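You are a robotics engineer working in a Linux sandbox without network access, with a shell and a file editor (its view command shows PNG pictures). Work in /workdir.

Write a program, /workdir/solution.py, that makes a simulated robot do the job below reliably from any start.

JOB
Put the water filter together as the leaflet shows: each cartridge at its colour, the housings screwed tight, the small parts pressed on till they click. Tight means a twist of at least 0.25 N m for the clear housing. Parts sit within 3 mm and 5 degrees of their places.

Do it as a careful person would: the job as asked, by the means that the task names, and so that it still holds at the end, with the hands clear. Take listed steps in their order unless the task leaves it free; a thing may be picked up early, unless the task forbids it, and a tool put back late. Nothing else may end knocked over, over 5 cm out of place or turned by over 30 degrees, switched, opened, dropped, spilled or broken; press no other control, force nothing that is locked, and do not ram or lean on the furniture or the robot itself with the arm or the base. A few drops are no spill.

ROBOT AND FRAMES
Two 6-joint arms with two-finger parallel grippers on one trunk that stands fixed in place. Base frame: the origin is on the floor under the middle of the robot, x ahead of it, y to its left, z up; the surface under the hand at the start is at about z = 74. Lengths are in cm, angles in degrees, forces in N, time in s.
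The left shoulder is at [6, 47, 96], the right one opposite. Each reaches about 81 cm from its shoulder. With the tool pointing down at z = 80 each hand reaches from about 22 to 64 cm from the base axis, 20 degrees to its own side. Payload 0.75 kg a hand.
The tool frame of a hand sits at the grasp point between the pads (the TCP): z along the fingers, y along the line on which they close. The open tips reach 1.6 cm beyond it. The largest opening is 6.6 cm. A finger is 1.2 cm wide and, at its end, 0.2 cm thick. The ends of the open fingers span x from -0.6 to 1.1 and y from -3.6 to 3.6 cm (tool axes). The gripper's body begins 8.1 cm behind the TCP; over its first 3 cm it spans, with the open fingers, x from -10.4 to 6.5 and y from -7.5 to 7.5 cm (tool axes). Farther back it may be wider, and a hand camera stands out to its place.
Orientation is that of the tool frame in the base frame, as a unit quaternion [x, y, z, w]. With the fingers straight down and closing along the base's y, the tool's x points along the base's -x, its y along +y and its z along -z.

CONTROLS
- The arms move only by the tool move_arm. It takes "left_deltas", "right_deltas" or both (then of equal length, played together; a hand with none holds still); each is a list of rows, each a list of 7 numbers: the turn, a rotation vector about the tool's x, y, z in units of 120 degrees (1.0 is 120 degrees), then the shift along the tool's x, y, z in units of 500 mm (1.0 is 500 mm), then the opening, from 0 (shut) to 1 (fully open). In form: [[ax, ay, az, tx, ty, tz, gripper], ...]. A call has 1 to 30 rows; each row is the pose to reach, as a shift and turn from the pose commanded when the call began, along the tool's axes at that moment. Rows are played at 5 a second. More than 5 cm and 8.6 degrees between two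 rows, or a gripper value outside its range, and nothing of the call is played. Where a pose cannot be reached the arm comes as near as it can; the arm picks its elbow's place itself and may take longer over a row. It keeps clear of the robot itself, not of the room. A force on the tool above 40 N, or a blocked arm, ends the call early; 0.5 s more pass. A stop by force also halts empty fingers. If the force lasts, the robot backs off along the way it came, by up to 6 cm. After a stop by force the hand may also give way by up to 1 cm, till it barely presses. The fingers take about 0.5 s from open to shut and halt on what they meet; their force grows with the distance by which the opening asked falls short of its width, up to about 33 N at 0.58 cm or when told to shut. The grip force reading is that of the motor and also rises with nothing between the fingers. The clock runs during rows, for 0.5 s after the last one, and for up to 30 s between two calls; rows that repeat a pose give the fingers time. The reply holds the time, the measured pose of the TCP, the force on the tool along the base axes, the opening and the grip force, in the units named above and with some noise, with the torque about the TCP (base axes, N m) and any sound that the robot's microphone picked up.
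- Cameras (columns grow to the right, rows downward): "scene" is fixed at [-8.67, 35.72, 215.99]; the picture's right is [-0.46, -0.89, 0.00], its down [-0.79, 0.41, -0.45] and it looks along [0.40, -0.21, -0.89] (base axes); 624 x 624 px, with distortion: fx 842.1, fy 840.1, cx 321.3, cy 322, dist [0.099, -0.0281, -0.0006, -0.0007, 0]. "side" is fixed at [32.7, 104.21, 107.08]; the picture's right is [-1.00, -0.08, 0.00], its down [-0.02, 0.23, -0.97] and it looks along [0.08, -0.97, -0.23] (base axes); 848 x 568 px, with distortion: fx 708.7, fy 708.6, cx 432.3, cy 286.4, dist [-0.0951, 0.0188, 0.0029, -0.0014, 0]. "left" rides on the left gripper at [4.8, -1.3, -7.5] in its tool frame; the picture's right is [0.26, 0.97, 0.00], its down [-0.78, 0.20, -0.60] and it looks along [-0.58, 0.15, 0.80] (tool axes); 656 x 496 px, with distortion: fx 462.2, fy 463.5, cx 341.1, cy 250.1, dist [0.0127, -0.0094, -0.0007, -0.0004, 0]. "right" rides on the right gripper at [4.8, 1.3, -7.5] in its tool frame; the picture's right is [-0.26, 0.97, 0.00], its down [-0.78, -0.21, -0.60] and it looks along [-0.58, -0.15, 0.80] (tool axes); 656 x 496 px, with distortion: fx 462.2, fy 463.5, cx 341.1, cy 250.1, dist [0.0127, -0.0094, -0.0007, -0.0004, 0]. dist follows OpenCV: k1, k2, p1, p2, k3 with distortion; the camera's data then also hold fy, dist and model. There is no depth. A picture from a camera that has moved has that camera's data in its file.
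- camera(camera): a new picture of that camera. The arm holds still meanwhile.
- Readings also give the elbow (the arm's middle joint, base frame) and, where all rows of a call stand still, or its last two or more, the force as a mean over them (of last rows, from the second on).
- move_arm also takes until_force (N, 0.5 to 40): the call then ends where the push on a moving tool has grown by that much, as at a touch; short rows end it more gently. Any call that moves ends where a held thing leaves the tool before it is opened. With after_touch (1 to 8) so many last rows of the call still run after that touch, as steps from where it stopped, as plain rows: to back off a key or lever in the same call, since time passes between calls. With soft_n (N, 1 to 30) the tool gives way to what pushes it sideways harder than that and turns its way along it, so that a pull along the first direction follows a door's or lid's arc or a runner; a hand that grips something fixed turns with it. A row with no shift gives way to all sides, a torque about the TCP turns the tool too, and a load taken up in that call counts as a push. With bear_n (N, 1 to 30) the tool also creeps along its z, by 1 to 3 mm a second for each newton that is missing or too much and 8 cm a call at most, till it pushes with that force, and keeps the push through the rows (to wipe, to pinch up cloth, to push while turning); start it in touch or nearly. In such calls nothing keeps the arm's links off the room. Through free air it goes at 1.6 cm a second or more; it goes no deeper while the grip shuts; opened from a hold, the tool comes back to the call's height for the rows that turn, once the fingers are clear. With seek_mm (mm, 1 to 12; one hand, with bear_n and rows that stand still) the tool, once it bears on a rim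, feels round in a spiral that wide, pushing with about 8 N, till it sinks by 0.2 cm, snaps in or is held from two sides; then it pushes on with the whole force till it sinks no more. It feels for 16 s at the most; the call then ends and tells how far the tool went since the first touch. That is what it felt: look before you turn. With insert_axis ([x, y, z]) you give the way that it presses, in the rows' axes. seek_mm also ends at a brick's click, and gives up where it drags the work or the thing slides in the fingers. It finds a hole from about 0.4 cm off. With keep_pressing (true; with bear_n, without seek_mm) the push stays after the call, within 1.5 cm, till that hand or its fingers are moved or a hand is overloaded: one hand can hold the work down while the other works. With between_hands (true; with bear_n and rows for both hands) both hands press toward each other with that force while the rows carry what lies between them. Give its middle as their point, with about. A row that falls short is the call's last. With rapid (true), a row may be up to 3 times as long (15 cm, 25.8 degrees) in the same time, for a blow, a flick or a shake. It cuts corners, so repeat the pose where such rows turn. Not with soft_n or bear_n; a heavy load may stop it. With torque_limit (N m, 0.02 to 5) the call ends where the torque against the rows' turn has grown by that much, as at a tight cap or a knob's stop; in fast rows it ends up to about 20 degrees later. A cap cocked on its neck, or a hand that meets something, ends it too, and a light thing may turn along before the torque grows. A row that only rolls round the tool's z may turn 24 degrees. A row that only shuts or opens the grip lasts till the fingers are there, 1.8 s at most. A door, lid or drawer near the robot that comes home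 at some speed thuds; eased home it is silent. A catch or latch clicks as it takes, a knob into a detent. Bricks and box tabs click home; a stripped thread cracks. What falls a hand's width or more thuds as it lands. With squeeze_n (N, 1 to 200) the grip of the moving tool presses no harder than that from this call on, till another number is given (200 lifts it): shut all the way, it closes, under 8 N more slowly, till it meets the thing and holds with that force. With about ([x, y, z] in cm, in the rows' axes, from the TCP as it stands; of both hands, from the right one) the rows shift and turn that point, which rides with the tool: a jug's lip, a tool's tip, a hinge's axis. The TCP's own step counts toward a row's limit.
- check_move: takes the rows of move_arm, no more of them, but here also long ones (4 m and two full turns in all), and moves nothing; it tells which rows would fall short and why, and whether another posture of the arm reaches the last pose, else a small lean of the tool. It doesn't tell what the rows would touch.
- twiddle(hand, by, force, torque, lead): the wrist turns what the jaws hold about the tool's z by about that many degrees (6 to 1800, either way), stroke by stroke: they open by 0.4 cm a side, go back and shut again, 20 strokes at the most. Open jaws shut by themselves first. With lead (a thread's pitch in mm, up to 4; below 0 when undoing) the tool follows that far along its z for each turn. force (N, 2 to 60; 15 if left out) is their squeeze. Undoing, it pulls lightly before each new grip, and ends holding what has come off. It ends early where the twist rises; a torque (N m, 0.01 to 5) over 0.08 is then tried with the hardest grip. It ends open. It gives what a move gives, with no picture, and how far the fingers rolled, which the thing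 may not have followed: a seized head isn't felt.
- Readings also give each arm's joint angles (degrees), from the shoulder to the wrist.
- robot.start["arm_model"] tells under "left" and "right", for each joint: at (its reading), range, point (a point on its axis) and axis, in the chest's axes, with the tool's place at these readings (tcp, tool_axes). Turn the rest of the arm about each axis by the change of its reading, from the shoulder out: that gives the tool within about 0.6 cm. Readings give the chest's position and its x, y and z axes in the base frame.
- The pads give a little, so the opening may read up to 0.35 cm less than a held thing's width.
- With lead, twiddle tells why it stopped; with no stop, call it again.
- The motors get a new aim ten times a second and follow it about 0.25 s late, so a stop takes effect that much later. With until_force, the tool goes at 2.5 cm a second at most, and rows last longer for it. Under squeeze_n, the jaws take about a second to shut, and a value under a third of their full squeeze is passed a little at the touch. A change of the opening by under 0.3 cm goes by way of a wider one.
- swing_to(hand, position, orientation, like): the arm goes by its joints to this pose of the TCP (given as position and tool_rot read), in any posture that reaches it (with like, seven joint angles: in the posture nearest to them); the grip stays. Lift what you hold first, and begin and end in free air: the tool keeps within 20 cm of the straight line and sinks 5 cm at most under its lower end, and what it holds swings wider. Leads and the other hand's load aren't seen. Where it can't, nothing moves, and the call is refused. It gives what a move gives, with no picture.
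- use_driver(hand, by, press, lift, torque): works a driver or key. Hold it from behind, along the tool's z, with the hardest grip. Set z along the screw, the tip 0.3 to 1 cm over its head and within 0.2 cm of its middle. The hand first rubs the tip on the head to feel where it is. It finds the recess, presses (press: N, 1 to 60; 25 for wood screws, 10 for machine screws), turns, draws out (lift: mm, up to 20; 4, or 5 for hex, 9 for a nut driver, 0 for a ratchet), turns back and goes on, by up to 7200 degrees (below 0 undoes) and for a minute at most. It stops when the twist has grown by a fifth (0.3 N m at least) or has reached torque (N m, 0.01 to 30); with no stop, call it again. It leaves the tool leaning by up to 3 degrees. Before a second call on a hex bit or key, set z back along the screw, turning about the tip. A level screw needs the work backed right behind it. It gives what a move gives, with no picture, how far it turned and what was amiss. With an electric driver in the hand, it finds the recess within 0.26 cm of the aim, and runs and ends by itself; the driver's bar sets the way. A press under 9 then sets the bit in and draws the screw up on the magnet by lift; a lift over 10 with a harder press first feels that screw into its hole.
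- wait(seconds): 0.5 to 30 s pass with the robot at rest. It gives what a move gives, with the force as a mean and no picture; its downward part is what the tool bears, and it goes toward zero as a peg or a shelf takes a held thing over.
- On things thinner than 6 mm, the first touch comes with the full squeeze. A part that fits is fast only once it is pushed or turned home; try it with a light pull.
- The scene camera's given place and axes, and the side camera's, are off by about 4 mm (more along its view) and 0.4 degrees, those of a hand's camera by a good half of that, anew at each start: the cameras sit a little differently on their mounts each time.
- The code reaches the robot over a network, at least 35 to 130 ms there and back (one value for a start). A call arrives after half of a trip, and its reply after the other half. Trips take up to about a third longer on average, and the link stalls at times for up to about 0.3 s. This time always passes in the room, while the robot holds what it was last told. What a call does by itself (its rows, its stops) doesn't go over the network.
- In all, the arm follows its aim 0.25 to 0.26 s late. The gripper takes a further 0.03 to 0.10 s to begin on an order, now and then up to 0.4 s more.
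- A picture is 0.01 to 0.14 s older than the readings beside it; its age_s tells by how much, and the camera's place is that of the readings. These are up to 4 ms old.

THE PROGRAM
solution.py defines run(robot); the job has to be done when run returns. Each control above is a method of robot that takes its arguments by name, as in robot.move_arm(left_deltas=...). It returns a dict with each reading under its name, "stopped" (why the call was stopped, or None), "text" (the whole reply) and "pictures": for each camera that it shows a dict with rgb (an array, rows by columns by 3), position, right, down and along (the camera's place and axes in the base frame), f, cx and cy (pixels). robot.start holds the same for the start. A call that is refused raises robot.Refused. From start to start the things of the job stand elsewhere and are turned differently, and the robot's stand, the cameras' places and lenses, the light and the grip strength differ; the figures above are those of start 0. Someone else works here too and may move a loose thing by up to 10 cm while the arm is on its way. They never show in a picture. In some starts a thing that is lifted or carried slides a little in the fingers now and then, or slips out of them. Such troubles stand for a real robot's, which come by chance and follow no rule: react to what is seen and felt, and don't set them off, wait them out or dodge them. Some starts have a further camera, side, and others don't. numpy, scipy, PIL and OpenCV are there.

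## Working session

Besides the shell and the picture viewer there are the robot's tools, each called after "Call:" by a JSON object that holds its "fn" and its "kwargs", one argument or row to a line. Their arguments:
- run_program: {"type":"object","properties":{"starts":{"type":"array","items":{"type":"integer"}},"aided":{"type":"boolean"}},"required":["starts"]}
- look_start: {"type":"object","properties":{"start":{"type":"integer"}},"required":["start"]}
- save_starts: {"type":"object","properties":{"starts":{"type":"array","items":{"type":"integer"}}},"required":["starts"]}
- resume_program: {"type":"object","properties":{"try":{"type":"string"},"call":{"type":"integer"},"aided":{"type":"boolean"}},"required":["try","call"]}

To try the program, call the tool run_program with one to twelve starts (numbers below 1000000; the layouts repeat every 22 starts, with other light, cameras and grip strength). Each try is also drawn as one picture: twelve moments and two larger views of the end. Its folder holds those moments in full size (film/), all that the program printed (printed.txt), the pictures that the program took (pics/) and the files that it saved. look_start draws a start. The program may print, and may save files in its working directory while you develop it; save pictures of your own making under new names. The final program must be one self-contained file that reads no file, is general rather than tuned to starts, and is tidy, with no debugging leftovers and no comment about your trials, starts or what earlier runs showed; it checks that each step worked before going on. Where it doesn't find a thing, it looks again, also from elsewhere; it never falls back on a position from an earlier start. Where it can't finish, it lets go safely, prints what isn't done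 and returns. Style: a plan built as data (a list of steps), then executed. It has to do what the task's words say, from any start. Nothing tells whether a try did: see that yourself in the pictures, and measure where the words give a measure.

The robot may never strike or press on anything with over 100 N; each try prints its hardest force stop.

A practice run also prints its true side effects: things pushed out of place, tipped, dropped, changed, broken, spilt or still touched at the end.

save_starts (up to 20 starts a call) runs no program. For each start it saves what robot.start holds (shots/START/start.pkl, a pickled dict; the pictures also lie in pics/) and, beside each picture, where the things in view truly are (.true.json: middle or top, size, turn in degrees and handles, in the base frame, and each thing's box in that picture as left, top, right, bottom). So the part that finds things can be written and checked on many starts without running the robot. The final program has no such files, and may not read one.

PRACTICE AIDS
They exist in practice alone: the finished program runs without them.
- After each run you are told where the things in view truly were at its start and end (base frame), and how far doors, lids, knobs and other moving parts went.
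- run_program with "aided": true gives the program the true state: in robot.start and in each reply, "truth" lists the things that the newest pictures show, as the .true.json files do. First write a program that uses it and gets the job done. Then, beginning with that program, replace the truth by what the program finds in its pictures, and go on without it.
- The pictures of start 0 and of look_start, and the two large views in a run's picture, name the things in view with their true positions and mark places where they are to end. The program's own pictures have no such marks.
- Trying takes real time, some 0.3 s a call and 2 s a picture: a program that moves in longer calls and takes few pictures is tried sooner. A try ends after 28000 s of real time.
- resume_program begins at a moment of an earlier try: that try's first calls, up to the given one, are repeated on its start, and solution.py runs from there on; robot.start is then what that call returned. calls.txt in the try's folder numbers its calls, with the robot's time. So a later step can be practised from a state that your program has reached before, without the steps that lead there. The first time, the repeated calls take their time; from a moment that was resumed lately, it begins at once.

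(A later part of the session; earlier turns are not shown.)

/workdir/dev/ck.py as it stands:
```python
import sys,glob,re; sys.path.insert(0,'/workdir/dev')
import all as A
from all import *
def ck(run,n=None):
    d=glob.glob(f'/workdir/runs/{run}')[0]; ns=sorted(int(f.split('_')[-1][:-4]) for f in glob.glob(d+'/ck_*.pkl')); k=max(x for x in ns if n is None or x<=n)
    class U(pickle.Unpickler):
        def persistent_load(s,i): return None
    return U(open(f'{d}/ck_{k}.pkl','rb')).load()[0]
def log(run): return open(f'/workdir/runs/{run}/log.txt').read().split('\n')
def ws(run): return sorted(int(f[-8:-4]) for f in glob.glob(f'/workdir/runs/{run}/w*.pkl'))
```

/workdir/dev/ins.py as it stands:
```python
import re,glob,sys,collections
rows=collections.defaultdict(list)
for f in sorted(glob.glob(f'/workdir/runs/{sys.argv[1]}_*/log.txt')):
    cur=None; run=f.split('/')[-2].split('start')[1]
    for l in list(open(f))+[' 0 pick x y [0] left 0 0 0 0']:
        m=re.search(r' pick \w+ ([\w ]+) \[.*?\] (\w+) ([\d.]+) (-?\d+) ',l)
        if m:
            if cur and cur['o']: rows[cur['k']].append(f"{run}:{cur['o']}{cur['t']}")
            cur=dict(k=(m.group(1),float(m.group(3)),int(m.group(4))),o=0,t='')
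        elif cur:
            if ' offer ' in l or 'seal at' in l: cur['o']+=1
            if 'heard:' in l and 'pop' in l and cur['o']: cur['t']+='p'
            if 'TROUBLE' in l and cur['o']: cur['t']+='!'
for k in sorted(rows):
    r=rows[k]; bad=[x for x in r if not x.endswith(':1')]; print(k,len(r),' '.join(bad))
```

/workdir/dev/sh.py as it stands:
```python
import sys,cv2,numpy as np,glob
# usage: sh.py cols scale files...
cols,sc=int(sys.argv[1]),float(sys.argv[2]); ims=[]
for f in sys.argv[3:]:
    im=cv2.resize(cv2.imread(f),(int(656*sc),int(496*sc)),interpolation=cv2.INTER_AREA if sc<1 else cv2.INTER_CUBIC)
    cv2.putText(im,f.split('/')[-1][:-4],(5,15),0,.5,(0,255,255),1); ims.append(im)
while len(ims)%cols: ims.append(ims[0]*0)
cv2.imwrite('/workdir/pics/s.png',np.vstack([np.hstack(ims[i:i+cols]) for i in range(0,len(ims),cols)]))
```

```bash
cd /workdir && grep -n -B7 -A7 "pop" runs/029_start69/log.txt | cut -c1-170 | head -90; grep -c pop runs/02[89]*/log.txt
```

```text
307- 803 offer [0.08 0.00 0.00] [0.32 0.03 1.15] 1.10 [-4.80 -1.90 5.40]
308- 806 in hand [-0.00 -0.00 0.01] [-0.13 -0.00 -0.09] 0.71 1
309- 812 offer [-0.07 0.07 0.00] [0.24 0.25 1.19] 1.10 [-1.30 -0.30 0.90]
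310- 815 in hand [0.01 0.01 -0.04] [0.19 0.00 0.13] 0.68 1
311- 818 offer [0.01 -0.12 0.00] [0.04 0.08 0.55] 1.10 [-3.30 -1.10 2.00]
312-   [820 t=1337.6] heard: snap
313- 820 press 4 [-0.04 0.04 0.01] [9.00 6.40 4.00] snap
314:   [821 t=1339.2] heard: pop
315- 827 base [0.03 0.01 -0.02] -0.10 0.43
316- 827 seated green elbow [0.02 0.10 -0.03] [-0.00 0.00 0.65] 0.69 0.65
317- 827 TROUBLE the green elbow sits amiss
318- 832 pick chrome spout [68.23 -11.75 73.83] right 2.30 55 120 3.86 False
319- 836 locate chrome spout [-0.03 -0.18 -0.03] [0.00 -0.00 -8.13] 0.59 0.40 1.00
320- 840 locate chrome spout [0.00 -0.01 0.02] [0.00 -0.00 -0.15] 0.59 0.33 0.48
321- 844 at grasp [0.02 0.03 0.02] [0.30 -0.01 0.00] [-1.10 -1.60 1.20]
--
326- 855 set down [0.18 0.10 0.04] [0.20 0.20 6.20]
327- 858 pick green elbow [63.98 -4.03 77.40] right 2.30 61 160 7.33 True
328- 862 locate green elbow [-0.00 -0.03 0.03] [-0.36 0.12 0.26] 0.71 0.63 0.98
329- 866 locate green elbow [-0.02 -0.02 0.07] [0.27 -0.11 -0.33] 0.67 0.64 0.95
330- 870 at grasp [-0.09 0.00 -0.02] [-0.04 -0.06 0.09] [-0.20 0.50 -2.20]
331-   [871 t=1436.2] heard: snap
332- 871 closed 2.23 2.34 [-0.05 0.01 -0.02] [0.11 -0.10 -0.02]
333:   [872 t=1437.8] heard: pop
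334- 873 in hand [-0.00 0.01 0.18] [0.04 -0.00 0.02] 0.74 1
335- 873 next stop 1.50 [64.08 -4.06 77.43] True
336- 875 in hand [-0.00 -0.00 0.01] [-0.07 -0.00 -0.04] 0.74 1
337- 879 offer [0.00 0.00 0.00] [-0.08 0.05 0.36] 1.10 [-4.40 -2.40 1.90]
338-   [881 t=1446.7] heard: snap
339- 881 press 4 [-0.09 0.07 -0.03] [2.50 3.60 8.80] snap
340:   [882 t=1448.3] heard: pop
341- 888 base [-0.05 0.00 0.04] -0.05 0.48
342- 888 seated green elbow [-0.01 0.03 -0.02] [-0.00 0.00 0.79] 0.68 0.62
343- 888 TROUBLE the green elbow sits amiss
344- 893 pick green elbow [63.99 -4.07 77.45] right 2.30 55 150 7.88 True
345- 897 locate green elbow [-0.05 -0.03 0.00] [-0.06 -0.12 0.09] 0.67 0.66 0.95
346- 901 locate green elbow [0.02 -0.00 0.03] [0.05 -0.42 1.05] 0.54 0.63 0.95
347- 903 at grasp [-0.05 0.13 0.05] [0.16 0.28 0.26] [-5.40 -2.60 1.50]
348-   [904 t=1482.0] heard: snap
349- 904 closed 2.25 2.34 [0.02 0.08 0.09] [0.38 0.09 -0.37]
350:   [905 t=1483.6] heard: pop
351- 906 in hand [-0.02 0.00 0.22] [1.83 0.01 1.29] 0.63 1
352- 906 next stop 0.34 [64.02 -4.06 77.47] True
353- 908 in hand [-0.01 -0.01 0.02] [0.39 0.00 0.28] 0.61 1
354- 914 offer [0.00 0.00 0.00] [0.21 0.05 1.13] 1.10 [-5.40 -3.00 5.70]
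355- 917 in hand [0.01 0.01 -0.01] [0.41 0.00 0.29] 0.61 1
356- 920 offer [0.08 0.00 0.00] [0.33 0.02 1.11] 1.10 [-3.60 -1.80 4.30]
357- 923 in hand [-0.01 0.01 -0.01] [-1.94 -1.00 -0.49] 0.71 1
runs/028_start44/log.txt:3
runs/028_start46/log.txt:0
runs/028_start50/log.txt:7
runs/028_start51/log.txt:7
runs/028_start52/log.txt:5
runs/028_start53/log.txt:0
runs/028_start54/log.txt:9
runs/028_start57/log.txt:3
runs/028_start59/log.txt:2
runs/028_start61/log.txt:1
runs/029_start67/log.txt:0
runs/029_start68/log.txt:4
runs/029_start69/log.txt:4
runs/029_start70/log.txt:0
runs/029_start71/log.txt:0
runs/029_start77/log.txt:0
runs/029_start78/log.txt:0
runs/029_start80/log.txt:0
runs/029_start82/log.txt:0
runs/029_start85/log.txt:0
```

```bash
cd /workdir && sed -n 300,440p runs/029_start68/log.txt | cut -c1-150 | grep -v "in hand \[-\?0.0"
```

```text
 800 stroke False 2 [-0.01 0.00 -0.32] [57.64 13.24 85.28] [1.80 -0.10 -4.00] [-0.34 -0.02 -0.60] 5.54
 807 base [0.04 -0.03 -0.02] -0.05 0.61
 807 seated clear housing [-0.08 -0.08 -0.06] [-0.05 0.34 0.00] 0.62 0.46
== checkpoint 807 t=1403.5 real=2598 ('elbow', 'green', (-15.0, -4.6), 180) mem=327 cpu=107
== checkpoint 807 t=1403.5 real=2598 ('elbow', 'green', (-15.0, -4.6), 180) mem=327 cpu=107
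 807 pick green elbow [43.53 -7.72 74.06] right 1.80 26 10 10.90 False
 813 locate green elbow [-0.07 0.02 -0.04] [-0.00 -0.00 -0.57] 0.66 0.65 1.00
 817 locate green elbow [-0.00 -0.03 0.04] [-0.00 -0.00 0.54] 0.65 0.60 1.00
 821 at grasp [-0.07 0.05 -0.09] [-0.09 0.03 -0.07] [-1.60 -2.20 1.00]
 822 closed 2.23 2.34 [-0.05 0.02 -0.08] [-0.24 0.01 0.16]
 824 next stop 10.78 [35.00 -15.50 74.06] False
 831 set down [0.28 -0.15 0.00] [0.30 1.10 1.40]
 834 pick green elbow [35.28 -15.65 74.06] right 2.30 55 150 5.71 True
 838 base [0.15 -0.17 -0.16] 0.09 0.66
 842 locate green elbow [0.00 -0.05 -0.04] [-0.00 -0.00 -0.03] 0.64 0.71 1.00
 846 locate green elbow [-0.04 0.00 0.02] [-0.00 -0.00 0.04] 0.67 0.63 1.00
 849 at grasp [0.11 0.10 0.08] [-0.14 -0.43 -0.01] [-0.70 -0.80 0.40]
 850 closed 2.23 2.34 [0.10 0.11 0.08] [-0.02 -0.37 -0.05]
 852 next stop 1.00 [65.86 -6.55 77.58] True
 862 offer [0.00 0.00 0.00] [0.01 0.01 0.73] 1.10 [-1.90 -0.30 1.10]
   [864 t=1502.7] heard: snap
 864 press 4 [-0.00 0.01 0.11] [8.90 7.10 6.70] snap
   [865 t=1504.3] heard: pop
 871 base [-0.02 0.02 -0.01] 0.08 0.62
 871 seated green elbow [-0.00 0.05 0.08] [-0.00 0.00 1.17] 0.77 0.65
 871 TROUBLE the green elbow sits amiss
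 876 pick green elbow [65.80 -6.53 77.66] right 2.30 55 150 9.46 True
 880 locate green elbow [-0.02 -0.05 0.02] [-0.28 -0.17 0.13] 0.74 0.65 0.98
 884 locate green elbow [-0.03 -0.01 0.07] [0.05 0.22 -0.91] 0.70 0.62 0.98
 887 at grasp [-0.02 0.11 0.01] [0.01 0.15 -0.06] [-5.60 -2.10 1.50]
   [888 t=1539.5] heard: snap
 888 closed 2.23 2.34 [-0.02 0.12 0.01] [0.01 0.15 -0.05]
 890 next stop 1.05 [65.86 -6.52 77.57] True
   [891 t=1542.6] heard: pop
 899 offer [0.00 0.00 0.00] [0.23 0.12 1.29] 1.10 [-3.00 -1.70 4.70]
 908 offer [0.08 0.00 0.00] [0.34 -0.02 1.29] 1.10 [-6.10 -3.20 5.90]
 915 offer [-0.07 0.07 0.00] [0.14 0.20 1.25] 1.10 [-2.30 -1.80 5.20]
 924 offer [0.01 -0.12 0.00] [0.32 -0.01 1.26] 1.10 [-6.50 -3.60 6.60]
 933 offer [0.08 0.11 0.00] [0.17 0.37 1.27] 1.10 [-6.50 -2.90 7.30]
 941 offer [-0.15 -0.03 0.00] [0.14 0.15 1.28] 1.10 [-5.20 -2.30 6.60]
 950 offer [0.14 -0.09 0.00] [0.41 0.06 1.29] 1.10 [-0.40 -0.70 4.50]
 959 offer [-0.05 0.18 0.00] [0.27 0.39 1.27] 1.10 [-2.80 -2.50 4.40]
 967 offer [-0.10 -0.18 0.00] [0.12 -0.03 1.28] 1.10 [-4.10 -2.30 7.00]
 976 offer [0.21 0.08 0.00] [0.48 0.17 1.26] 1.10 [-4.10 -1.10 6.00]
 985 offer [-0.23 0.09 0.00] [-0.15 0.31 1.26] 1.10 [-4.50 -3.00 6.80]
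 994 offer [0.11 -0.24 0.00] [0.32 -0.15 1.25] 1.10 [-4.20 -2.20 5.50]
1003 offer [0.08 0.27 0.00] [0.27 0.52 1.28] 1.10 [-1.70 -1.00 4.20]
1012 offer [-0.26 -0.15 0.00] [-0.14 0.11 1.26] 1.10 [-4.10 -2.10 6.50]
1015 TROUBLE the green elbow does not go on
1019 next stop 13.09 [41.00 -14.00 74.06] False
1025 set down [0.08 -0.08 -0.05] [0.90 0.30 7.80]
1028 pick green elbow [41.08 -14.08 74.06] right 2.30 55 150 9.88 True
1032 base [-0.27 -0.11 0.02] -0.95 0.62
1036 locate green elbow [-0.08 -0.04 -0.01] [-0.00 0.00 0.63] 0.70 0.75 1.00
1041 locate green elbow [-0.01 0.00 0.03] [-0.00 -0.00 1.37] 0.53 0.63 1.00
1045 at grasp [-0.00 0.03 -0.01] [0.02 0.06 0.10] [1.00 0.20 0.00]
1046 closed 2.25 2.34 [0.03 0.06 0.02] [0.06 -0.02 0.12]
1048 next stop 0.37 [65.34 -6.72 77.59] True
1055 offer [0.00 0.00 0.00] [0.05 0.18 1.28] 1.10 [-5.30 -2.70 5.50]
1063 offer [0.08 0.00 0.00] [0.41 0.15 1.26] 1.10 [-5.10 -2.80 4.50]
1071 offer [-0.07 0.07 0.00] [0.16 0.21 1.13] 1.10 [-4.60 -5.00 4.10]
1074 in hand [0.13 0.03 -0.16] [-0.32 4.59 1.72] 0.70 1
1074 next stop 0.43 [65.34 -6.72 77.59] True
1080 offer [0.00 0.00 0.00] [-0.01 -0.01 0.26] 1.10 [-5.10 -2.00 0.90]
   [1081 t=1778.7] heard: snap
1082 press 4 [0.01 0.00 0.05] [3.10 2.10 9.70] snap
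   [1085 t=1784.4] heard: pop
1089 base [0.01 -0.00 -0.01] -0.03 0.59
1089 seated green elbow [-0.04 0.09 0.09] [0.00 0.00 0.23] 0.71 0.63
1089 TROUBLE the green elbow sits amiss
1094 pick green elbow [65.25 -6.78 77.67] right 2.30 48 150 9.49 True
1098 locate green elbow [-0.03 -0.03 0.01] [-0.31 0.07 0.04] 0.73 0.60 0.98
1102 locate green elbow [0.01 -0.03 0.02] [-0.75 -0.16 0.31] 0.64 0.55 0.98
1105 at grasp [-0.08 -0.03 -0.01] [-0.25 0.13 -0.20] [-4.70 -1.70 1.50]
   [1106 t=1820.2] heard: snap
1106 closed 2.23 2.34 [-0.09 -0.03 0.00] [-0.24 0.06 -0.09]
   [1107 t=1821.8] heard: pop
1108 next stop 1.86 [65.34 -6.73 77.58] True
1117 offer [0.00 0.00 0.00] [0.15 0.28 1.02] 1.10 [-10.60 -6.20 6.50]
1120 in hand [0.17 0.04 -0.24] [-1.31 6.74 -0.14] 0.65 1
1120 next stop 0.34 [65.34 -6.73 77.58] True
1127 offer [0.00 0.00 0.00] [0.27 0.11 1.27] 1.10 [-4.20 -1.90 6.00]
1136 offer [0.08 0.00 0.00] [0.24 0.22 1.26] 1.10 [-4.90 -2.50 4.20]
1145 offer [-0.07 0.07 0.00] [-0.11 -0.00 0.48] 1.10 [-6.30 -3.80 2.00]
   [1147 t=1865.2] heard: snap
1147 press 4 [-0.11 -0.03 0.07] [0.40 -0.90 11.60] snap
1154 base [-0.04 -0.02 -0.01] -0.23 0.60
1154 seated green elbow [-0.04 0.08 0.09] [0.00 0.00 1.19] 0.73 0.62
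== checkpoint 1154 t=1878.0 real=3412 ('drain cap', 'yellow', (0.8, -4.8), 0) mem=327 cpu=146
1154 too far 11.47 0.00 left (13.50 -4.00) 34 [-1.04 5.91 0.00]
1159 base [-0.20 0.14 0.18] -0.53 0.59
1166 pull 0.30 [0.14 0.02 0.16] [-1.30 0.15 0.60] 0.22 [9.10 -16.20 -1.90] 0.65
   [1167 t=1901.0] stops so far: 1 | stopped in row 2 (left hand): the arm was blocked; the commanded pose is now the measured one
1167 pull 0.90 [0.38 0.07 0.12] [-1.84 0.46 1.44] 0.52 [-2.00 0.10 -2.60] 0.65
   [1168 t=1902.6] stops so far: 2 | stopped in row 4 (left hand): the arm was blocked; the commanded pose is now the measured one
1168 pull 1.50 [0.48 0.08 0.12] [-2.54 0.49 1.90] 0.81 [-4.30 1.90 0.50] 0.66
   [1169 t=1904.1] stops so far: 3 | stopped in row 4 (left hand): the arm was blocked; the commanded pose is now the measured one
1169 pull 2.10 [0.63 0.11 0.11] [-2.91 0.88 2.52] 1.25 [-3.70 0.70 -1.50] 0.66
   [1170 t=1905.6] stops so far: 4 | stopped in row 4 (left hand): the arm was blocked; the commanded pose is now the measured one
1170 pull 2.70 [0.79 0.14 0.12] [-3.01 0.81 3.11] 1.64 [-3.60 2.90 -0.40] 0.66
   [1171 t=1907.2] stops so far: 5 | stopped in row 4 (left hand): the arm was blocked; the commanded pose is now the measured one
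1171 pull 3.30 [0.90 0.16 0.11] [-3.13 0.97 3.83] 2.02 [-3.60 1.30 0.00] 0.70
   [1172 t=1908.7] stops so far: 6 | stopped in row 4 (left hand): the arm was blocked; the commanded pose is now the measured one
1172 pull 3.90 [0.96 0.17 0.14] [-2.75 0.96 3.71] 2.09 [-3.80 1.10 0.40] 0.66
   [1173 t=1910.1] stops so far: 7 | stopped in row 4 (left hand): the arm was blocked; the commanded pose is now the measured one
1173 pull 4.50 [1.10 0.19 0.12] [-2.79 0.91 4.25] 2.43 [-2.70 1.10 0.00] 0.66
   [1174 t=1911.6] stops so far: 8 | stopped in row 4 (left hand): the arm was blocked; the commanded pose is now the measured one
1174 pull 5.10 [1.36 0.24 0.12] [-3.02 1.02 4.36] 3.08 [-6.80 2.60 1.80] 0.70
   [1175 t=1913.1] stops so far: 9 | stopped in row 4 (left hand): the arm was blocked; the commanded pose is now the measured one
1175 pull 5.70 [1.45 0.26 0.10] [-2.86 0.92 4.33] 3.24 [-3.70 0.90 0.50] 0.67
```

View /workdir/start0/pics/000_side.png

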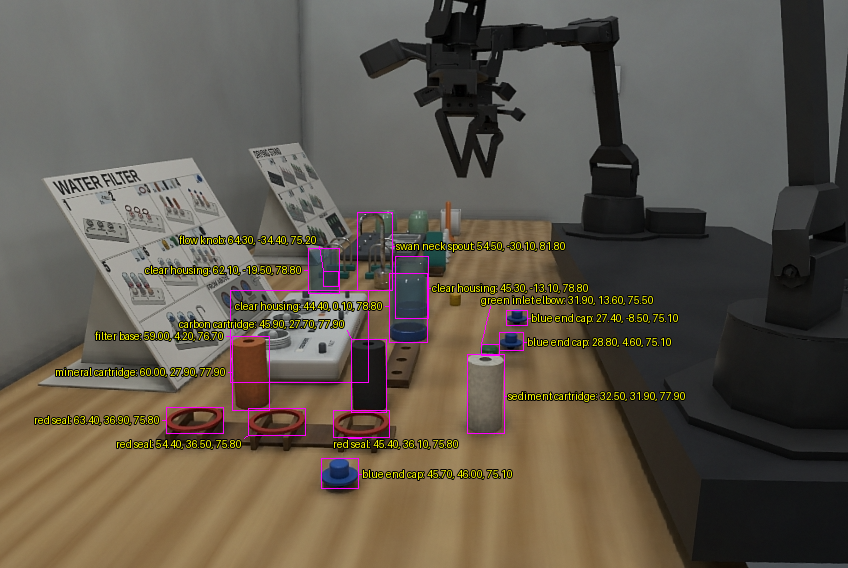

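View /workdir/start0/pics/000_scene.png

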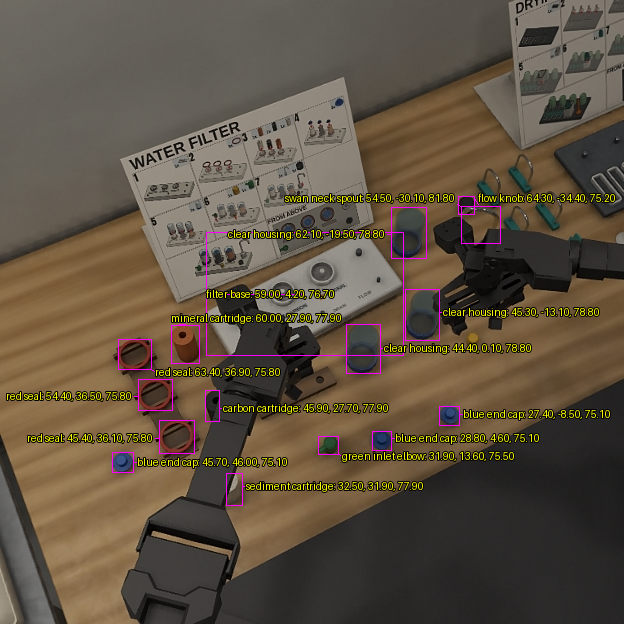

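```bash
cd /workdir && python dev/ins.py '02[6789]' | tail -60; grep -h -m2 "out of reach" runs/029_start70/*.txt | cut -c1-300; cat /tmp/pu.py; cat dev/hook.py | head -70
```

```text
('cartridge', 5.2, -50) 1 
('cartridge', 5.2, 26) 18 69:2
('cartridge', 5.2, 34) 11 71:2
('cartridge', 5.2, 41) 13 
('cartridge', 5.2, 48) 5 
('cartridge', 5.2, 55) 1 
('cartridge', 5.2, 61) 1 
('cartridge', 6.5, 55) 4 51:3 78:2
('drain cap', 1.3, 18) 1 
('drain cap', 1.3, 26) 8 1:1p 51:3 52:2
('drain cap', 1.3, 34) 3 57:2
('drain cap', 1.3, 41) 1 
('drain cap', 1.3, 48) 2 
('drain cap', 1.7, 55) 2 69:2
('elbow', 1.8, 18) 3 
('elbow', 1.8, 26) 7 54:1! 54:1!
('elbow', 1.8, 34) 6 1:1p 50:2 80:2
('elbow', 2.3, 48) 1 68:4
('elbow', 2.3, 55) 5 68:1p! 68:14! 68:4p! 69:4p! 69:6
('elbow', 2.3, 61) 1 69:1p!
('end cap', 1.7, 26) 9 57:2
('end cap', 1.7, 34) 12 51:2
('end cap', 1.7, 41) 6 
('end cap', 1.7, 48) 2 
('end cap', 1.95, 18) 1 
('end cap', 1.95, 26) 8 77:2
('end cap', 1.95, 34) 8 71:1!
('end cap', 1.95, 41) 7 
('end cap', 1.95, 48) 1 
('end cap', 1.95, 90) 1 82:2!!!
('housing', 7.2, 26) 10 78:2
('housing', 7.2, 34) 15 
('housing', 7.2, 41) 6 
('housing', 7.2, 48) 13 
('housing', 7.2, 61) 1 
('housing', 8.0, 34) 1 
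('housing', 8.0, 41) 1 
('housing', 8.0, 48) 1 1:3
('housing', 8.5, 55) 3 
('knob', 1.5, 18) 2 
('knob', 1.5, 26) 9 1:3p 51:3 68:11
('knob', 1.5, 34) 2 78:2
('knob', 1.5, 41) 2 54:3
('seal', 0.19, 26) 25 
('seal', 0.19, 34) 15 
('seal', 0.19, 41) 10 
('seal', 0.19, 48) 2 
('seal', 0.19, 55) 2 
('spout', 2.3, 48) 3 67:14! 78:4
('spout', 2.3, 55) 1 
('spout', 5.2, 34) 14 51:1! 51:3! 51:3! 51:8! 51:1! 51:3! 51:1! 57:1! 57:7! 57:6! 57:12!!!!! 59:1! 59:2! 59:15!!!!!!
('spout', 5.2, 41) 14 44:1! 44:3! 44:10! 44:14!!!!! 50:3! 50:5! 50:4! 50:4! 50:2! 50:3! 50:5! 51:1! 54:1! 61:8!!!!!!!
('spout', 5.2, 48) 16 50:2! 52:1! 52:2! 52:7! 52:2! 52:4! 52:9!!! 54:1! 54:1! 54:4! 54:2! 54:2! 54:1! 54:3! 61:1! 61:7
('spout', 5.4, -50) 1 85:2
('spout', 5.4, 34) 1 
('spout', 5.4, 41) 1 
('spout', 9.0, 41) 1 1:3!
   [17 t=20.6] left hand out of reach, approached as far as the arm can: row 9 (row 9: the arm is stretched; short by 1.2 cm and 2.0 degrees)
from ck import *
from pl import ARMS
def show(room,needs,step=None):
    for k in range(8):
        t0=time.time(); n=needs() if callable(needs) else needs
        c=step and seat_stands(ARMS,room,step,room.points(room.loose())).min(); tf=too_far(n,flat(room.base[0]),flat(room.base[1][:,0]))
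        if (c<9 if step else tf<(.8 if k else 1.8)): print('   done',c,tf); return
        p=Pull(ARMS,room,n); print('  ',c,round(tf,1),'->',round(p.missed,1),p.arm.hand,p.post,p.hold.tilt,'az',round(bearing(p.grasp[1][:,1])-90),p.length*p.way,p.bases[-1][0],round(bearing(p.bases[-1][1][:,0])),[q.name for q in room.loose() if p.length and Fitter.blocks(None,q,p)],f'{time.time()-t0:.1f}s')
        if not p.length: return
        room.base=p.bases[-1]
for name in sys.argv[1:]:
    room=ck(name,44).room if '_' in name else pickle.load(open(f'/workdir/keep/room_{name}.pkl','rb'))
    for p in room.parts: p.snags=0.; p.step=None; p.shape=SHAPES[p.kind]
    print(name); show(room,ALL_SEATS); plan=make_plan(room,('white','black','orange')); print('  early',shut_in(ARMS,room,plan))
    for step in plan:
        if step.kind in POSTS: print('  ',step.kind,end=''); show(room,lambda:[wrist_need(ARMS,room,step)],step)
        part=next(p for p in room.parts if (p.kind,p.colour)==step[:2] and not p.seat); part.pose,part.step,part.seat=None,step,(np.r_[step.at,SEATS[step.kind].end],rot_z(step.yaw))
# development only: logs every call of the robot
import pickle,time,glob,io,os,numpy as np
_f=open('log.txt','w'); T0=time.time()
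np.set_printoptions(precision=2,suppress=True,linewidth=220)
def say(*a): print(*a,file=_f,flush=True)
class Spy:
    def __init__(s,r): s._r=r; s.start=r.start; s.Refused=r.Refused; s.n=0; s.t=r.start.get('time_s',0); s.last=r.start; s.truth=r.start.get('truth'); s.out=open('calls.pkl','wb'); s.keep('start',{},r.start)
    def keep(s,name,kw,o):
        pickle.dump((name,kw,{k:({c:{a:b for a,b in d.items() if a!='rgb'} for c,d in v.items()} if k=='pictures' else v) for k,v in o.items()}),s.out); s.out.flush()
    def __getattr__(s,name):
        f=getattr(s._r,name)
        def g(**kw):
            o=f(**kw); s.n+=1; s.keep(name,kw,o); s.t=o.get('time_s',s.t); s.last=o; s.truth=o.get('truth',s.truth)
            extra=[l for l in o['text'].split('\n') if not l.startswith(('left_','right_','chest','time_s','truth')) and 'joints allow' not in l]
            if extra and name!='camera': say(f'   [{s.n} t={s.t}]',' | '.join(extra)[:400])
            return o
        return g
class _P(pickle.Pickler):
    def persistent_id(s,o): return 'robot' if isinstance(o,Spy) else None
def checkpoint(robot,state,name=''):
    with open(f'ck_{robot.n}.pkl','wb') as f: _P(f).dump(state)
    say(f'== checkpoint {robot.n} t={robot.t} real={time.time()-T0:.0f} {name}')
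def restore(robot,run,n):
    class U(pickle.Unpickler):
        def persistent_load(s,i): return robot
    robot.n=n
    return U(open(f'/workdir/runs/{run}/ck_{n}.pkl','rb')).load()
```

```bash
cd /workdir && sed -n 388,470p runs/029_start67/log.txt | cut -c1-150; for s in 68 69 78 80; do echo == $s; tac runs/029_start$s/log.txt | sed '/pick chrome/q' | tac | cut -c1-150; done
```

```text
 967 locate chrome spout [-0.06 -0.12 -0.09] [-0.00 -0.00 -3.47] 0.58 0.40 1.00
 972 locate chrome spout [0.03 -0.01 -0.01] [-0.00 -0.00 -0.02] 0.50 0.30 0.48
 975 at grasp [-0.07 -0.03 -0.07] [-0.21 0.30 0.25] [2.70 2.10 -2.50]
 976 closed 3.46 3.50 [-0.03 -0.02 -0.08] [-0.20 0.25 0.25]
 978 in hand [0.12 0.07 0.31] [-0.95 8.45 1.19] 0.47 1
 978 next stop 0.89 [59.71 -14.78 77.80] True
 981 in hand [0.01 0.01 0.02] [0.00 0.00 0.00] 0.48 1
 987 offer [0.00 0.00 0.00] [-0.00 0.18 0.81] 1.10 [-2.80 -4.00 4.30]
 990 in hand [-0.01 -0.01 0.05] [0.00 0.00 0.00] 0.49 1
 994 offer [0.08 0.00 0.00] [0.18 0.08 0.68] 1.10 [-1.30 -1.40 2.40]
 996 press 4 [0.18 0.10 0.16] [7.80 3.10 5.90] 
 997 press 8 [0.12 0.10 0.06] [7.90 2.90 11.70] 
 998 press 12 [0.07 0.14 -0.01] [11.00 4.90 15.00] 
 999 press 16 [-0.01 0.18 -0.06] [14.10 6.60 18.50] 
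1000 in hand [0.03 -0.13 0.08] [0.00 0.00 0.00] 0.39 1
1000 home? [0.03 0.05 -0.14] [0.04 -0.09 1.00]
1003 in hand [0.07 0.02 0.02] [-0.00 1.39 0.03] 0.45 1
1009 offer [-0.07 0.07 0.00] [0.06 0.26 0.92] 1.10 [-3.60 -3.10 3.60]
1012 in hand [-0.03 -0.02 0.02] [-0.56 -0.75 0.72] 0.53 1
1015 offer [0.01 -0.12 0.00] [0.21 0.00 0.95] 1.10 [-5.90 -4.00 6.30]
1018 in hand [0.02 0.01 -0.03] [0.00 0.00 0.00] 0.49 1
1024 offer [0.08 0.11 0.00] [0.21 0.31 0.96] 1.10 [-5.30 -3.00 4.20]
1027 in hand [0.01 -0.00 -0.02] [-0.00 -0.00 -0.00] 0.52 1
1031 offer [-0.15 -0.03 0.00] [-0.07 0.18 0.89] 1.10 [-4.50 -2.70 4.00]
1034 in hand [-0.03 -0.00 0.05] [-0.00 0.00 -0.00] 0.51 1
1040 offer [0.14 -0.09 0.00] [0.32 0.11 0.99] 1.10 [-4.10 -3.30 6.00]
1043 in hand [-0.03 -0.01 0.04] [-0.00 0.00 -0.00] 0.50 1
1049 offer [-0.05 0.18 0.00] [0.07 0.25 0.91] 1.10 [-5.50 -4.20 5.00]
1052 in hand [0.06 0.02 -0.07] [0.00 0.00 0.00] 0.50 1
1056 offer [-0.10 -0.18 0.00] [-0.04 0.00 0.93] 1.10 [-2.80 -0.80 4.00]
1059 in hand [0.01 -0.00 -0.02] [-0.00 0.00 -0.00] 0.50 1
1063 offer [0.21 0.08 0.00] [0.48 0.31 1.03] 1.10 [-5.90 -3.70 6.40]
1066 in hand [-0.04 -0.01 0.05] [-0.00 0.00 -0.00] 0.50 1
1072 offer [-0.23 0.09 0.00] [-0.17 0.35 0.86] 1.10 [-3.30 -1.70 2.70]
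1075 in hand [-0.11 -0.05 0.18] [-0.00 0.00 -0.00] 0.50 1
1081 offer [0.11 -0.24 0.00] [0.23 -0.18 0.94] 1.10 [-5.40 -3.40 5.70]
1084 in hand [0.04 0.02 -0.07] [0.00 0.00 0.00] 0.50 1
1090 offer [0.08 0.27 0.00] [0.08 0.33 0.87] 1.10 [-4.70 -4.00 5.10]
1093 in hand [0.07 0.03 -0.10] [-0.00 -0.00 -0.00] 0.50 1
1098 offer [-0.26 -0.15 0.00] [-0.30 -0.10 0.74] 1.10 [-8.90 -5.60 6.10]
1100 press 4 [-0.29 -0.14 0.03] [3.10 1.70 5.10] 
1101 press 8 [-0.34 -0.14 -0.09] [8.10 3.20 9.50] 
1102 press 12 [-0.39 -0.12 -0.15] [8.20 4.10 14.80] 
1103 press 16 [-0.40 -0.10 -0.22] [13.80 6.40 21.10] 
1104 in hand [-0.11 -0.04 0.12] [0.00 0.00 0.00] 0.44 1
1104 home? [-0.24 -0.16 -0.20] [0.04 -0.08 1.00]
1107 in hand [0.04 0.05 -0.14] [0.00 -0.00 -0.00] 0.45 1
1107 TROUBLE the chrome spout does not go on
1111 next stop 7.56 [35.00 -6.50 74.27] False
1114 in hand [-0.06 -0.03 0.04] [-0.00 0.00 -0.00] 0.39 1
1117 set down [0.16 -0.33 -0.20] [-4.20 -1.80 5.60]
1120 pick chrome spout [35.16 -6.83 74.27] right 5.40 34 80 2.64 True
1124 base [-0.36 -0.17 0.12] -1.65 0.52
1128 any slant 0.22
1128 locate chrome spout [-0.07 -7.66 13.44] [17.28 125.31 80.78] 0.22 0.55 0.74
1128 TROUBLE the chrome spout is not where it was
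1133 found chrome spout 0.60 ([24.65 -7.55 74.27] [0.00 0.00 1.00] 90.00)
1133 pick chrome spout [24.65 -7.55 74.27] right 5.40 41 80 2.65 True
1137 any slant 0.32
1137 locate chrome spout [-0.05 -4.97 2.84] [-90.65 -3.40 -1.64] 0.32 0.16 0.96
1138 pick chrome spout [24.60 -12.52 77.12] left 2.30 48 20 9.29 False
1143 any slant 0.50
1143 locate chrome spout [0.45 2.84 -0.74] [-8.35 109.31 -8.68] 0.50 0.34 0.74
1144 pick chrome spout [25.05 -9.68 76.38] left 2.30 55 260 12.06 False
1148 locate chrome spout [-0.05 0.18 -0.09] [1.21 -1.65 0.38] 0.64 0.55 1.00
1153 locate chrome spout [0.02 -0.24 -0.09] [-0.84 0.66 0.63] 0.47 0.46 0.53
1157 at grasp [0.04 -0.16 0.14] [-0.48 -0.14 -0.09] [-2.20 3.70 1.30]
1158 closed 3.48 3.50 [0.11 -0.01 0.09] [-0.25 -0.18 -0.24]
1160 in hand [-0.07 0.01 0.04] [0.00 -0.00 0.00] 0.68 1
1160 next stop 8.46 [36.50 -6.50 74.27] False
1164 in hand [0.01 -0.02 0.01] [0.20 -0.31 -0.28] 0.69 1
1167 set down [-0.06 0.02 -0.23] [0.10 -0.20 4.50]
1170 pick chrome spout [36.44 -6.48 74.27] right 5.40 41 80 2.66 True
1175 locate chrome spout [-0.29 0.28 -0.03] [0.00 0.00 -14.98] 0.61 0.44 1.00
1176 pick chrome spout [36.15 -6.21 74.24] right 5.40 41 90 2.67 True
1180 locate chrome spout [0.01 0.04 0.01] [0.00 -0.00 -0.86] 0.54 0.55 1.00
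1184 locate chrome spout [0.03 -0.01 -0.08] [0.00 0.00 0.93] 0.58 0.50 0.51
1187 at grasp [-0.01 0.04 0.09] [0.09 0.36 -0.13] [1.00 0.30 1.20]
1188 closed 0.78 0.80 [0.06 0.11 0.09] [0.29 0.03 -0.12]
1192 in hand [1.28 -0.03 1.48] [0.30 -0.50 -0.26] 0.70 2
1192 next stop 0.20 [58.96 -15.03 77.92] True
1196 in hand [-0.07 -0.04 0.22] [-0.12 -0.76 0.10] 0.70 1
1202 offer [0.00 0.00 0.00] [0.04 -0.01 0.42] 1.10 [1.00 1.10 1.60]
== 68
1525 pick chrome spout [46.72 1.02 74.06] left 2.30 55 220 5.58 True
   [1526 t=2460.7] stops so far: 67
   [1528 t=2463.7] stops so far: 67
1529 locate chrome spout [-0.27 0.01 0.10] [-0.00 -0.00 -2.35] 0.68 0.43 1.00
   [1531 t=2465.1] stops so far: 67
   [1532 t=2472.1] stops so far: 67
   [1533 t=2474.1] stops so far: 67
1534 locate chrome spout [-0.00 -0.02 0.02] [-0.00 -0.00 0.75] 0.70 0.30 0.46
   [1535 t=2475.6] stops so far: 67
   [1536 t=2477.2] stops so far: 67
   [1537 t=2478.3] stops so far: 67
   [1538 t=2479.3] stops so far: 67
1538 at grasp [0.02 0.10 -0.04] [0.10 -0.03 0.27] [0.30 -1.70 -2.30]
   [1539 t=2480.8] stops so far: 67
1539 closed 3.46 3.50 [0.05 0.19 -0.13] [0.28 0.08 0.25]
   [1540 t=2482.4] stops so far: 67
1541 in hand [-0.14 -0.06 0.20] [0.43 1.32 -0.60] 0.69 1
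1541 next stop 1.70 [52.50 32.55 77.66] True
   [1542 t=2490.0] stops so far: 67
   [1543 t=2491.7] stops so far: 67
1545 in hand [0.08 0.10 -0.10] [-0.00 0.00 -0.00] 0.73 1
   [1546 t=2493.9] stops so far: 67
   [1547 t=2496.0] stops so far: 67
1547 offer [0.00 0.00 0.00] [0.19 -0.01 0.48] 1.10 [-1.00 -0.10 2.80]
   [1548 t=2497.4] stops so far: 67
   [1549 t=2498.8] stops so far: 67
1549 press 4 [0.17 -0.01 0.07] [8.90 -2.90 3.30] 
   [1550 t=2500.2] heard: snap | stops so far: 67
1550 press 8 [0.11 0.03 -0.10] [11.10 -3.80 7.50] snap
   [1551 t=2501.9] stops so far: 67
   [1552 t=2503.1] stops so far: 67
   [1553 t=2504.9] stops so far: 67
   [1554 t=2511.4] stops so far: 67
   [1556 t=2514.6] stops so far: 67
1557 base [-0.07 -0.01 0.04] -0.58 0.52
1557 seated chrome spout [0.00 -0.05 -0.01] [0.00 0.00 0.33] 0.53 0.54
== checkpoint 1557 t=2514.6 real=4502 None mem=327 cpu=187
   [1558 t=2520.9] stops so far: 67
== end t=2520.9 real=4507
== 69
1085 pick chrome spout [29.18 -3.40 73.83] left 5.40 34 280 2.74 True
1089 locate chrome spout [0.07 -0.10 0.11] [-0.00 0.00 -4.71] 0.55 0.39 1.00
1093 locate chrome spout [-0.02 0.01 0.11] [-0.00 0.00 1.47] 0.57 0.38 0.49
1096 at grasp [-0.00 -0.10 0.02] [0.07 -0.20 -0.34] [-1.80 2.20 1.50]
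1097 closed 0.77 0.80 [0.08 -0.06 0.06] [-0.02 -0.26 -0.15]
1099 in hand [-0.01 -0.03 -0.03] [-0.00 0.00 -0.00] 0.76 1
1099 next stop 0.20 [50.48 25.73 77.49] True
1102 in hand [0.00 -0.00 -0.02] [-0.00 0.00 0.00] 0.70 1
1104 offer [0.00 0.00 0.00] [0.00 -0.11 0.24] 1.10 [0.40 -0.80 0.30]
   [1105 t=1768.9] heard: snap
1106 press 4 [0.02 -0.15 -0.00] [1.50 -0.30 11.50] snap
1113 base [0.05 -0.01 0.04] 0.21 0.56
1113 seated chrome spout [0.02 0.05 0.10] [0.00 0.00 0.19] 0.59 0.52
== checkpoint 1113 t=1780.9 real=3377 None mem=320 cpu=159
== end t=1784.4 real=3380
== 78
 990 pick chrome spout [61.22 -26.98 74.48] right 2.30 48 120 5.53 True
 994 locate chrome spout [0.05 -0.07 0.02] [-0.00 -0.00 -1.56] 0.59 0.37 1.00
 999 locate chrome spout [0.01 -0.03 -0.01] [-0.00 -0.00 -0.05] 0.60 0.32 0.45
1002 at grasp [0.01 -0.15 -0.00] [-0.10 -0.08 -0.17] [-0.10 0.80 0.80]
1003 closed 3.47 3.50 [0.02 -0.10 0.02] [-0.03 0.06 -0.15]
1005 in hand [-0.05 -0.01 -0.22] [0.14 -2.26 -0.15] 0.57 1
1005 next stop 0.29 [63.45 -2.90 77.97] True
1008 in hand [-0.01 -0.01 0.02] [0.00 -0.00 0.00] 0.53 1
1012 offer [0.00 0.00 0.00] [0.22 0.01 1.16] 1.10 [-5.40 -4.80 6.00]
1015 in hand [0.00 0.02 0.01] [-0.00 0.00 -0.00] 0.51 1
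1021 offer [0.08 0.00 0.00] [0.20 -0.00 1.16] 1.10 [-6.90 -6.10 6.70]
1024 in hand [0.05 -0.05 0.36] [0.16 4.12 -0.17] 0.57 1
1024 next stop 0.48 [63.45 -2.90 77.97] True
1027 in hand [-0.02 -0.01 0.05] [0.00 0.00 0.00] 0.49 1
1030 offer [0.00 0.00 0.00] [0.30 -0.04 0.72] 1.10 [-1.60 -2.20 1.70]
1032 press 4 [0.29 -0.10 0.23] [6.60 3.00 5.40] 
1033 press 8 [0.20 -0.17 0.11] [7.30 6.00 9.30] 
1034 press 12 [0.19 -0.20 0.13] [12.30 9.80 13.50] 
1035 press 16 [-0.08 -0.35 -0.15] [10.50 8.40 15.80] 
1036 in hand [-0.55 0.01 -0.10] [0.57 -8.16 -0.62] 0.54 1
1036 home? [0.17 -0.21 0.33] [-0.11 -0.06 0.99]
1039 in hand [-0.02 -0.01 0.01] [-0.00 0.00 -0.00] 0.58 1
1044 offer [0.08 0.00 0.00] [0.12 -0.02 0.31] 1.10 [-2.00 -2.70 0.60]
   [1046 t=1775.1] heard: snap
1046 press 4 [0.11 -0.07 0.08] [2.20 1.90 5.20] snap
1053 base [0.06 0.07 -0.05] 0.02 0.64
1053 seated chrome spout [0.01 0.05 0.05] [0.00 -0.00 -1.61] 0.56 0.46
== checkpoint 1053 t=1785.1 real=3197 None mem=327 cpu=128
== end t=1789.9 real=3201
== 80
1033 pick chrome spout [49.13 -46.40 74.16] right 2.30 48 90 2.64 True
1037 locate chrome spout [0.03 -0.52 -0.01] [0.00 -0.00 7.89] 0.56 0.38 1.00
1041 locate chrome spout [0.05 0.00 -0.06] [-0.00 0.00 -2.49] 0.55 0.32 0.46
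1044 at grasp [-0.06 -0.10 0.02] [-0.11 0.04 -0.01] [-0.90 -0.90 -1.80]
1045 closed 3.47 3.50 [-0.09 -0.11 -0.02] [-0.16 0.06 0.04]
1047 in hand [-0.11 -0.01 -0.01] [0.62 -3.67 -0.66] 0.54 1
1047 next stop 1.51 [62.45 -27.94 77.79] True
1050 in hand [-0.06 0.02 -0.13] [-0.07 -3.07 0.07] 0.53 1
1056 offer [0.00 0.00 0.00] [0.16 0.04 0.67] 1.10 [-2.40 -0.50 2.60]
1058 press 4 [0.12 0.03 0.35] [-1.60 -0.60 10.30] 
   [1059 t=1828.2] heard: snap
1059 press 8 [-0.02 0.05 0.20] [1.20 0.00 12.00] snap
1066 base [-0.03 -0.08 -0.04] 0.40 0.43
1066 seated chrome spout [-0.03 -0.02 0.02] [0.00 -0.00 -0.14] 0.57 0.54
== checkpoint 1066 t=1839.4 real=3395 None mem=320 cpu=142
== end t=1844.3 real=3399
```

```bash
cd /workdir && ls runs/029_start67/v1{196,2*}* runs/029_start69/v11* runs/029_start85/v093* runs/029_start80/v10[456]* runs/029_start68/v154*; python dev/sh.py 3 0.8 runs/029_start67/v1196_held.jpg runs/029_start69/v1102_held.jpg runs/029_start85/v0938_held.jpg runs/029_start80/v1050_held.jpg runs/029_start68/v1545_held.jpg runs/029_start67/v0981_held.jpg
```

```text
runs/029_start67/v1196_held.jpg
runs/029_start67/v1209_seated.jpg
runs/029_start67/v1211_seated.jpg
runs/029_start68/v1541_held.jpg
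runs/029_start68/v1545_held.jpg
runs/029_start69/v1102_held.jpg
runs/029_start69/v1111_seated.jpg
runs/029_start69/v1113_seated.jpg
runs/029_start80/v1041_locate.jpg
runs/029_start80/v1047_held.jpg
runs/029_start80/v1050_held.jpg
runs/029_start80/v1064_seated.jpg
runs/029_start80/v1066_seated.jpg
runs/029_start85/v0934_held.jpg
runs/029_start85/v0938_held.jpg
```

View /workdir/pics/s.png

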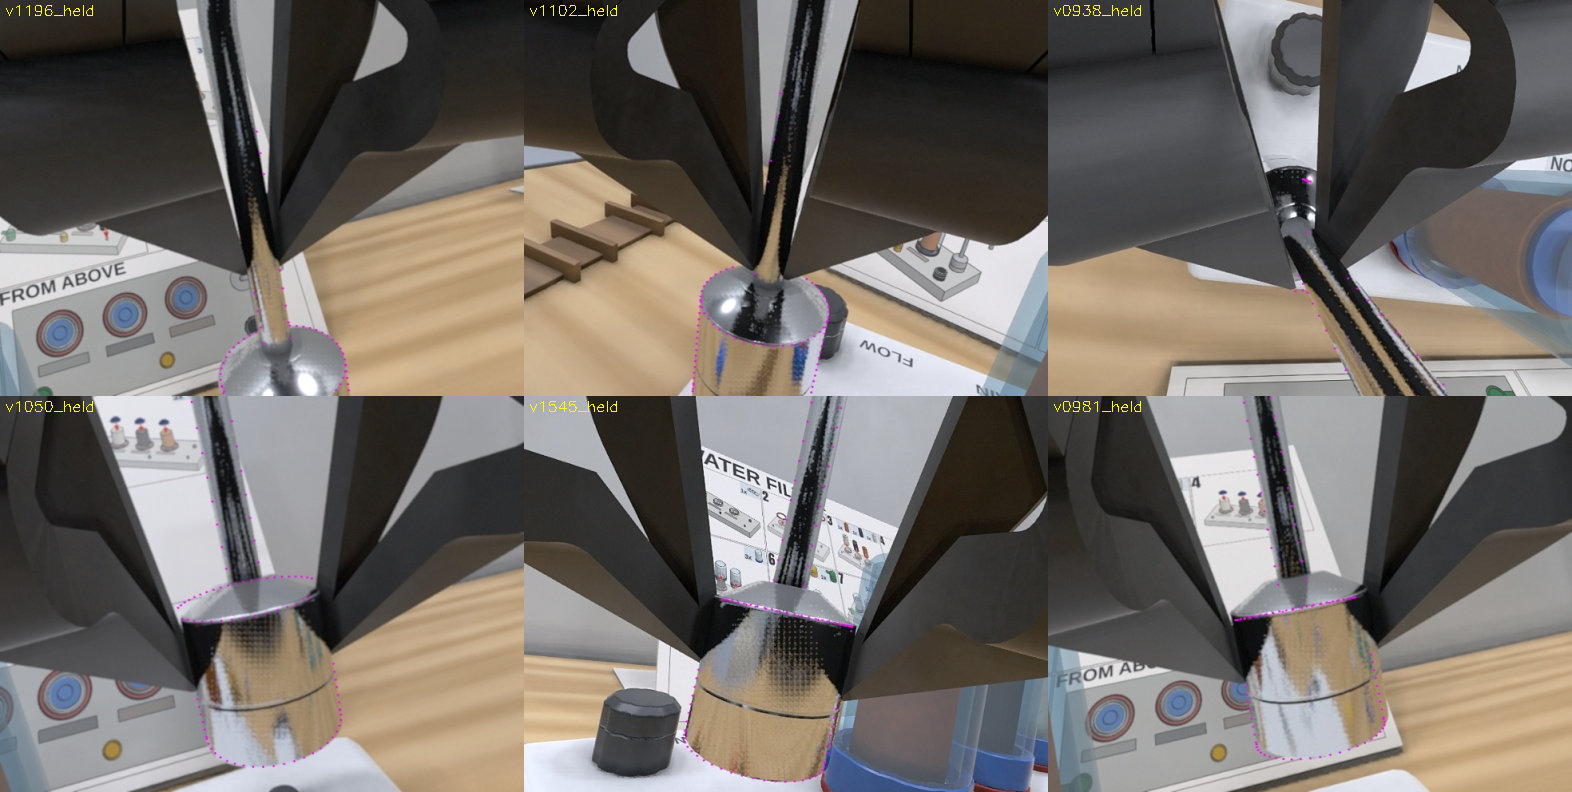

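```bash
cd /workdir && cat dev/all.py | head -70; cat /tmp/sp.py
```

```text
# development only: loads the source parts into this module
import glob as _g, pickle, time, sys, json, types, os
_SRC=os.environ.get('SRC','/workdir/src')
def note(*a): pass
def shot(*a): pass
for _f in sorted(_g.glob(_SRC+'/*.py')): exec(compile(open(_f).read(),_f,'exec'))
np.set_printoptions(precision=2,suppress=True,linewidth=220)
def bright(v,g=.75): return np.clip((v.rgb/np.asarray(v.white))**g*235,0,255).astype(np.uint8)[...,::-1].copy()
def loadw(run,n):
    d=pickle.load(open(_g.glob(f'/workdir/runs/{run}*/w{n:04d}.pkl')[0],'rb')); v=View.__new__(View); v.__dict__.update(d); v.rgb=cv2.imdecode(d['png'],1)
    hid=np.zeros(v.rgb.shape[:2],np.uint8); p,R=v.tool
    for side in (-1,1):
        for a,b in itertools.pairwise(finger_corners(v.opening,side)): cv2.fillConvexPoly(hid,cv2.convexHull(v.project(p+np.linspace(a,b,5).reshape(-1,3)@R.T).round().astype(np.int32)),1)
    v.clear=1-cv2.dilate(hid,np.ones((7,7),np.uint8)).astype(np.float32); return v
def over(v,Ts,text=''):
    im=bright(v)
    for T in Ts:
        for p in v.project(outline(v,T,np.vstack(Ts),6)[0]): cv2.circle(im,tuple((p*8).round().astype(int)),8,(255,0,255),-1,cv2.LINE_AA,3)
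    im=im[::-1,::-1].copy(); cv2.putText(im,text,(5,20),0,.6,(0,255,255),2); return im
def sheet(ims,cols,name='/workdir/pics/s.png'):
    ims=list(ims)
    while len(ims)%cols: ims.append(ims[0]*0)
    cv2.imwrite(name,np.vstack([np.hstack(ims[i:i+cols]) for i in range(0,len(ims),cols)]))
from ck import *
S=SHAPES['spout']
ims=[]
for run,n in (('029_start67',978),('029_start67',981),('029_start67',1114)):
    v=loadw(run,n); p,R=v.held; pad=np.array([.3,0,.9]); out=[]
    for pitch in range(-20,21,4):
        T=rot_vec([0,pitch,0]); best=(0,)
        for d in grid((.3,.3),(0,1),(.3,.3)):
            pose=pad+d+T@(p-pad),T@R
            ch,sh=fit_shape(S,ORIGIN,[v],NOTHING,[.15,.15,.15,.01,.01,.01],(10,6,4,3,2),[within(v.tool,pose)])
            best=max(best,(sh,within(pose,ch)),key=lambda b:b[0])
        out.append((pitch,*best))
    print(run,n,' '.join(f'{a}:{b:.2f}' for a,b,_ in out))
    if n==981:
        for a,b,h in out[2:8]:
            im=over(v,[placed(S,within(v.tool,h))],'')[0:480,200:460]; im=cv2.resize(im,None,fx=1.6,fy=1.6); cv2.putText(im,f'{a}',(5,20),0,.7,(0,255,255),2); ims.append(im)
sheet(ims[0:6:2]+ims[3:4],4)
```

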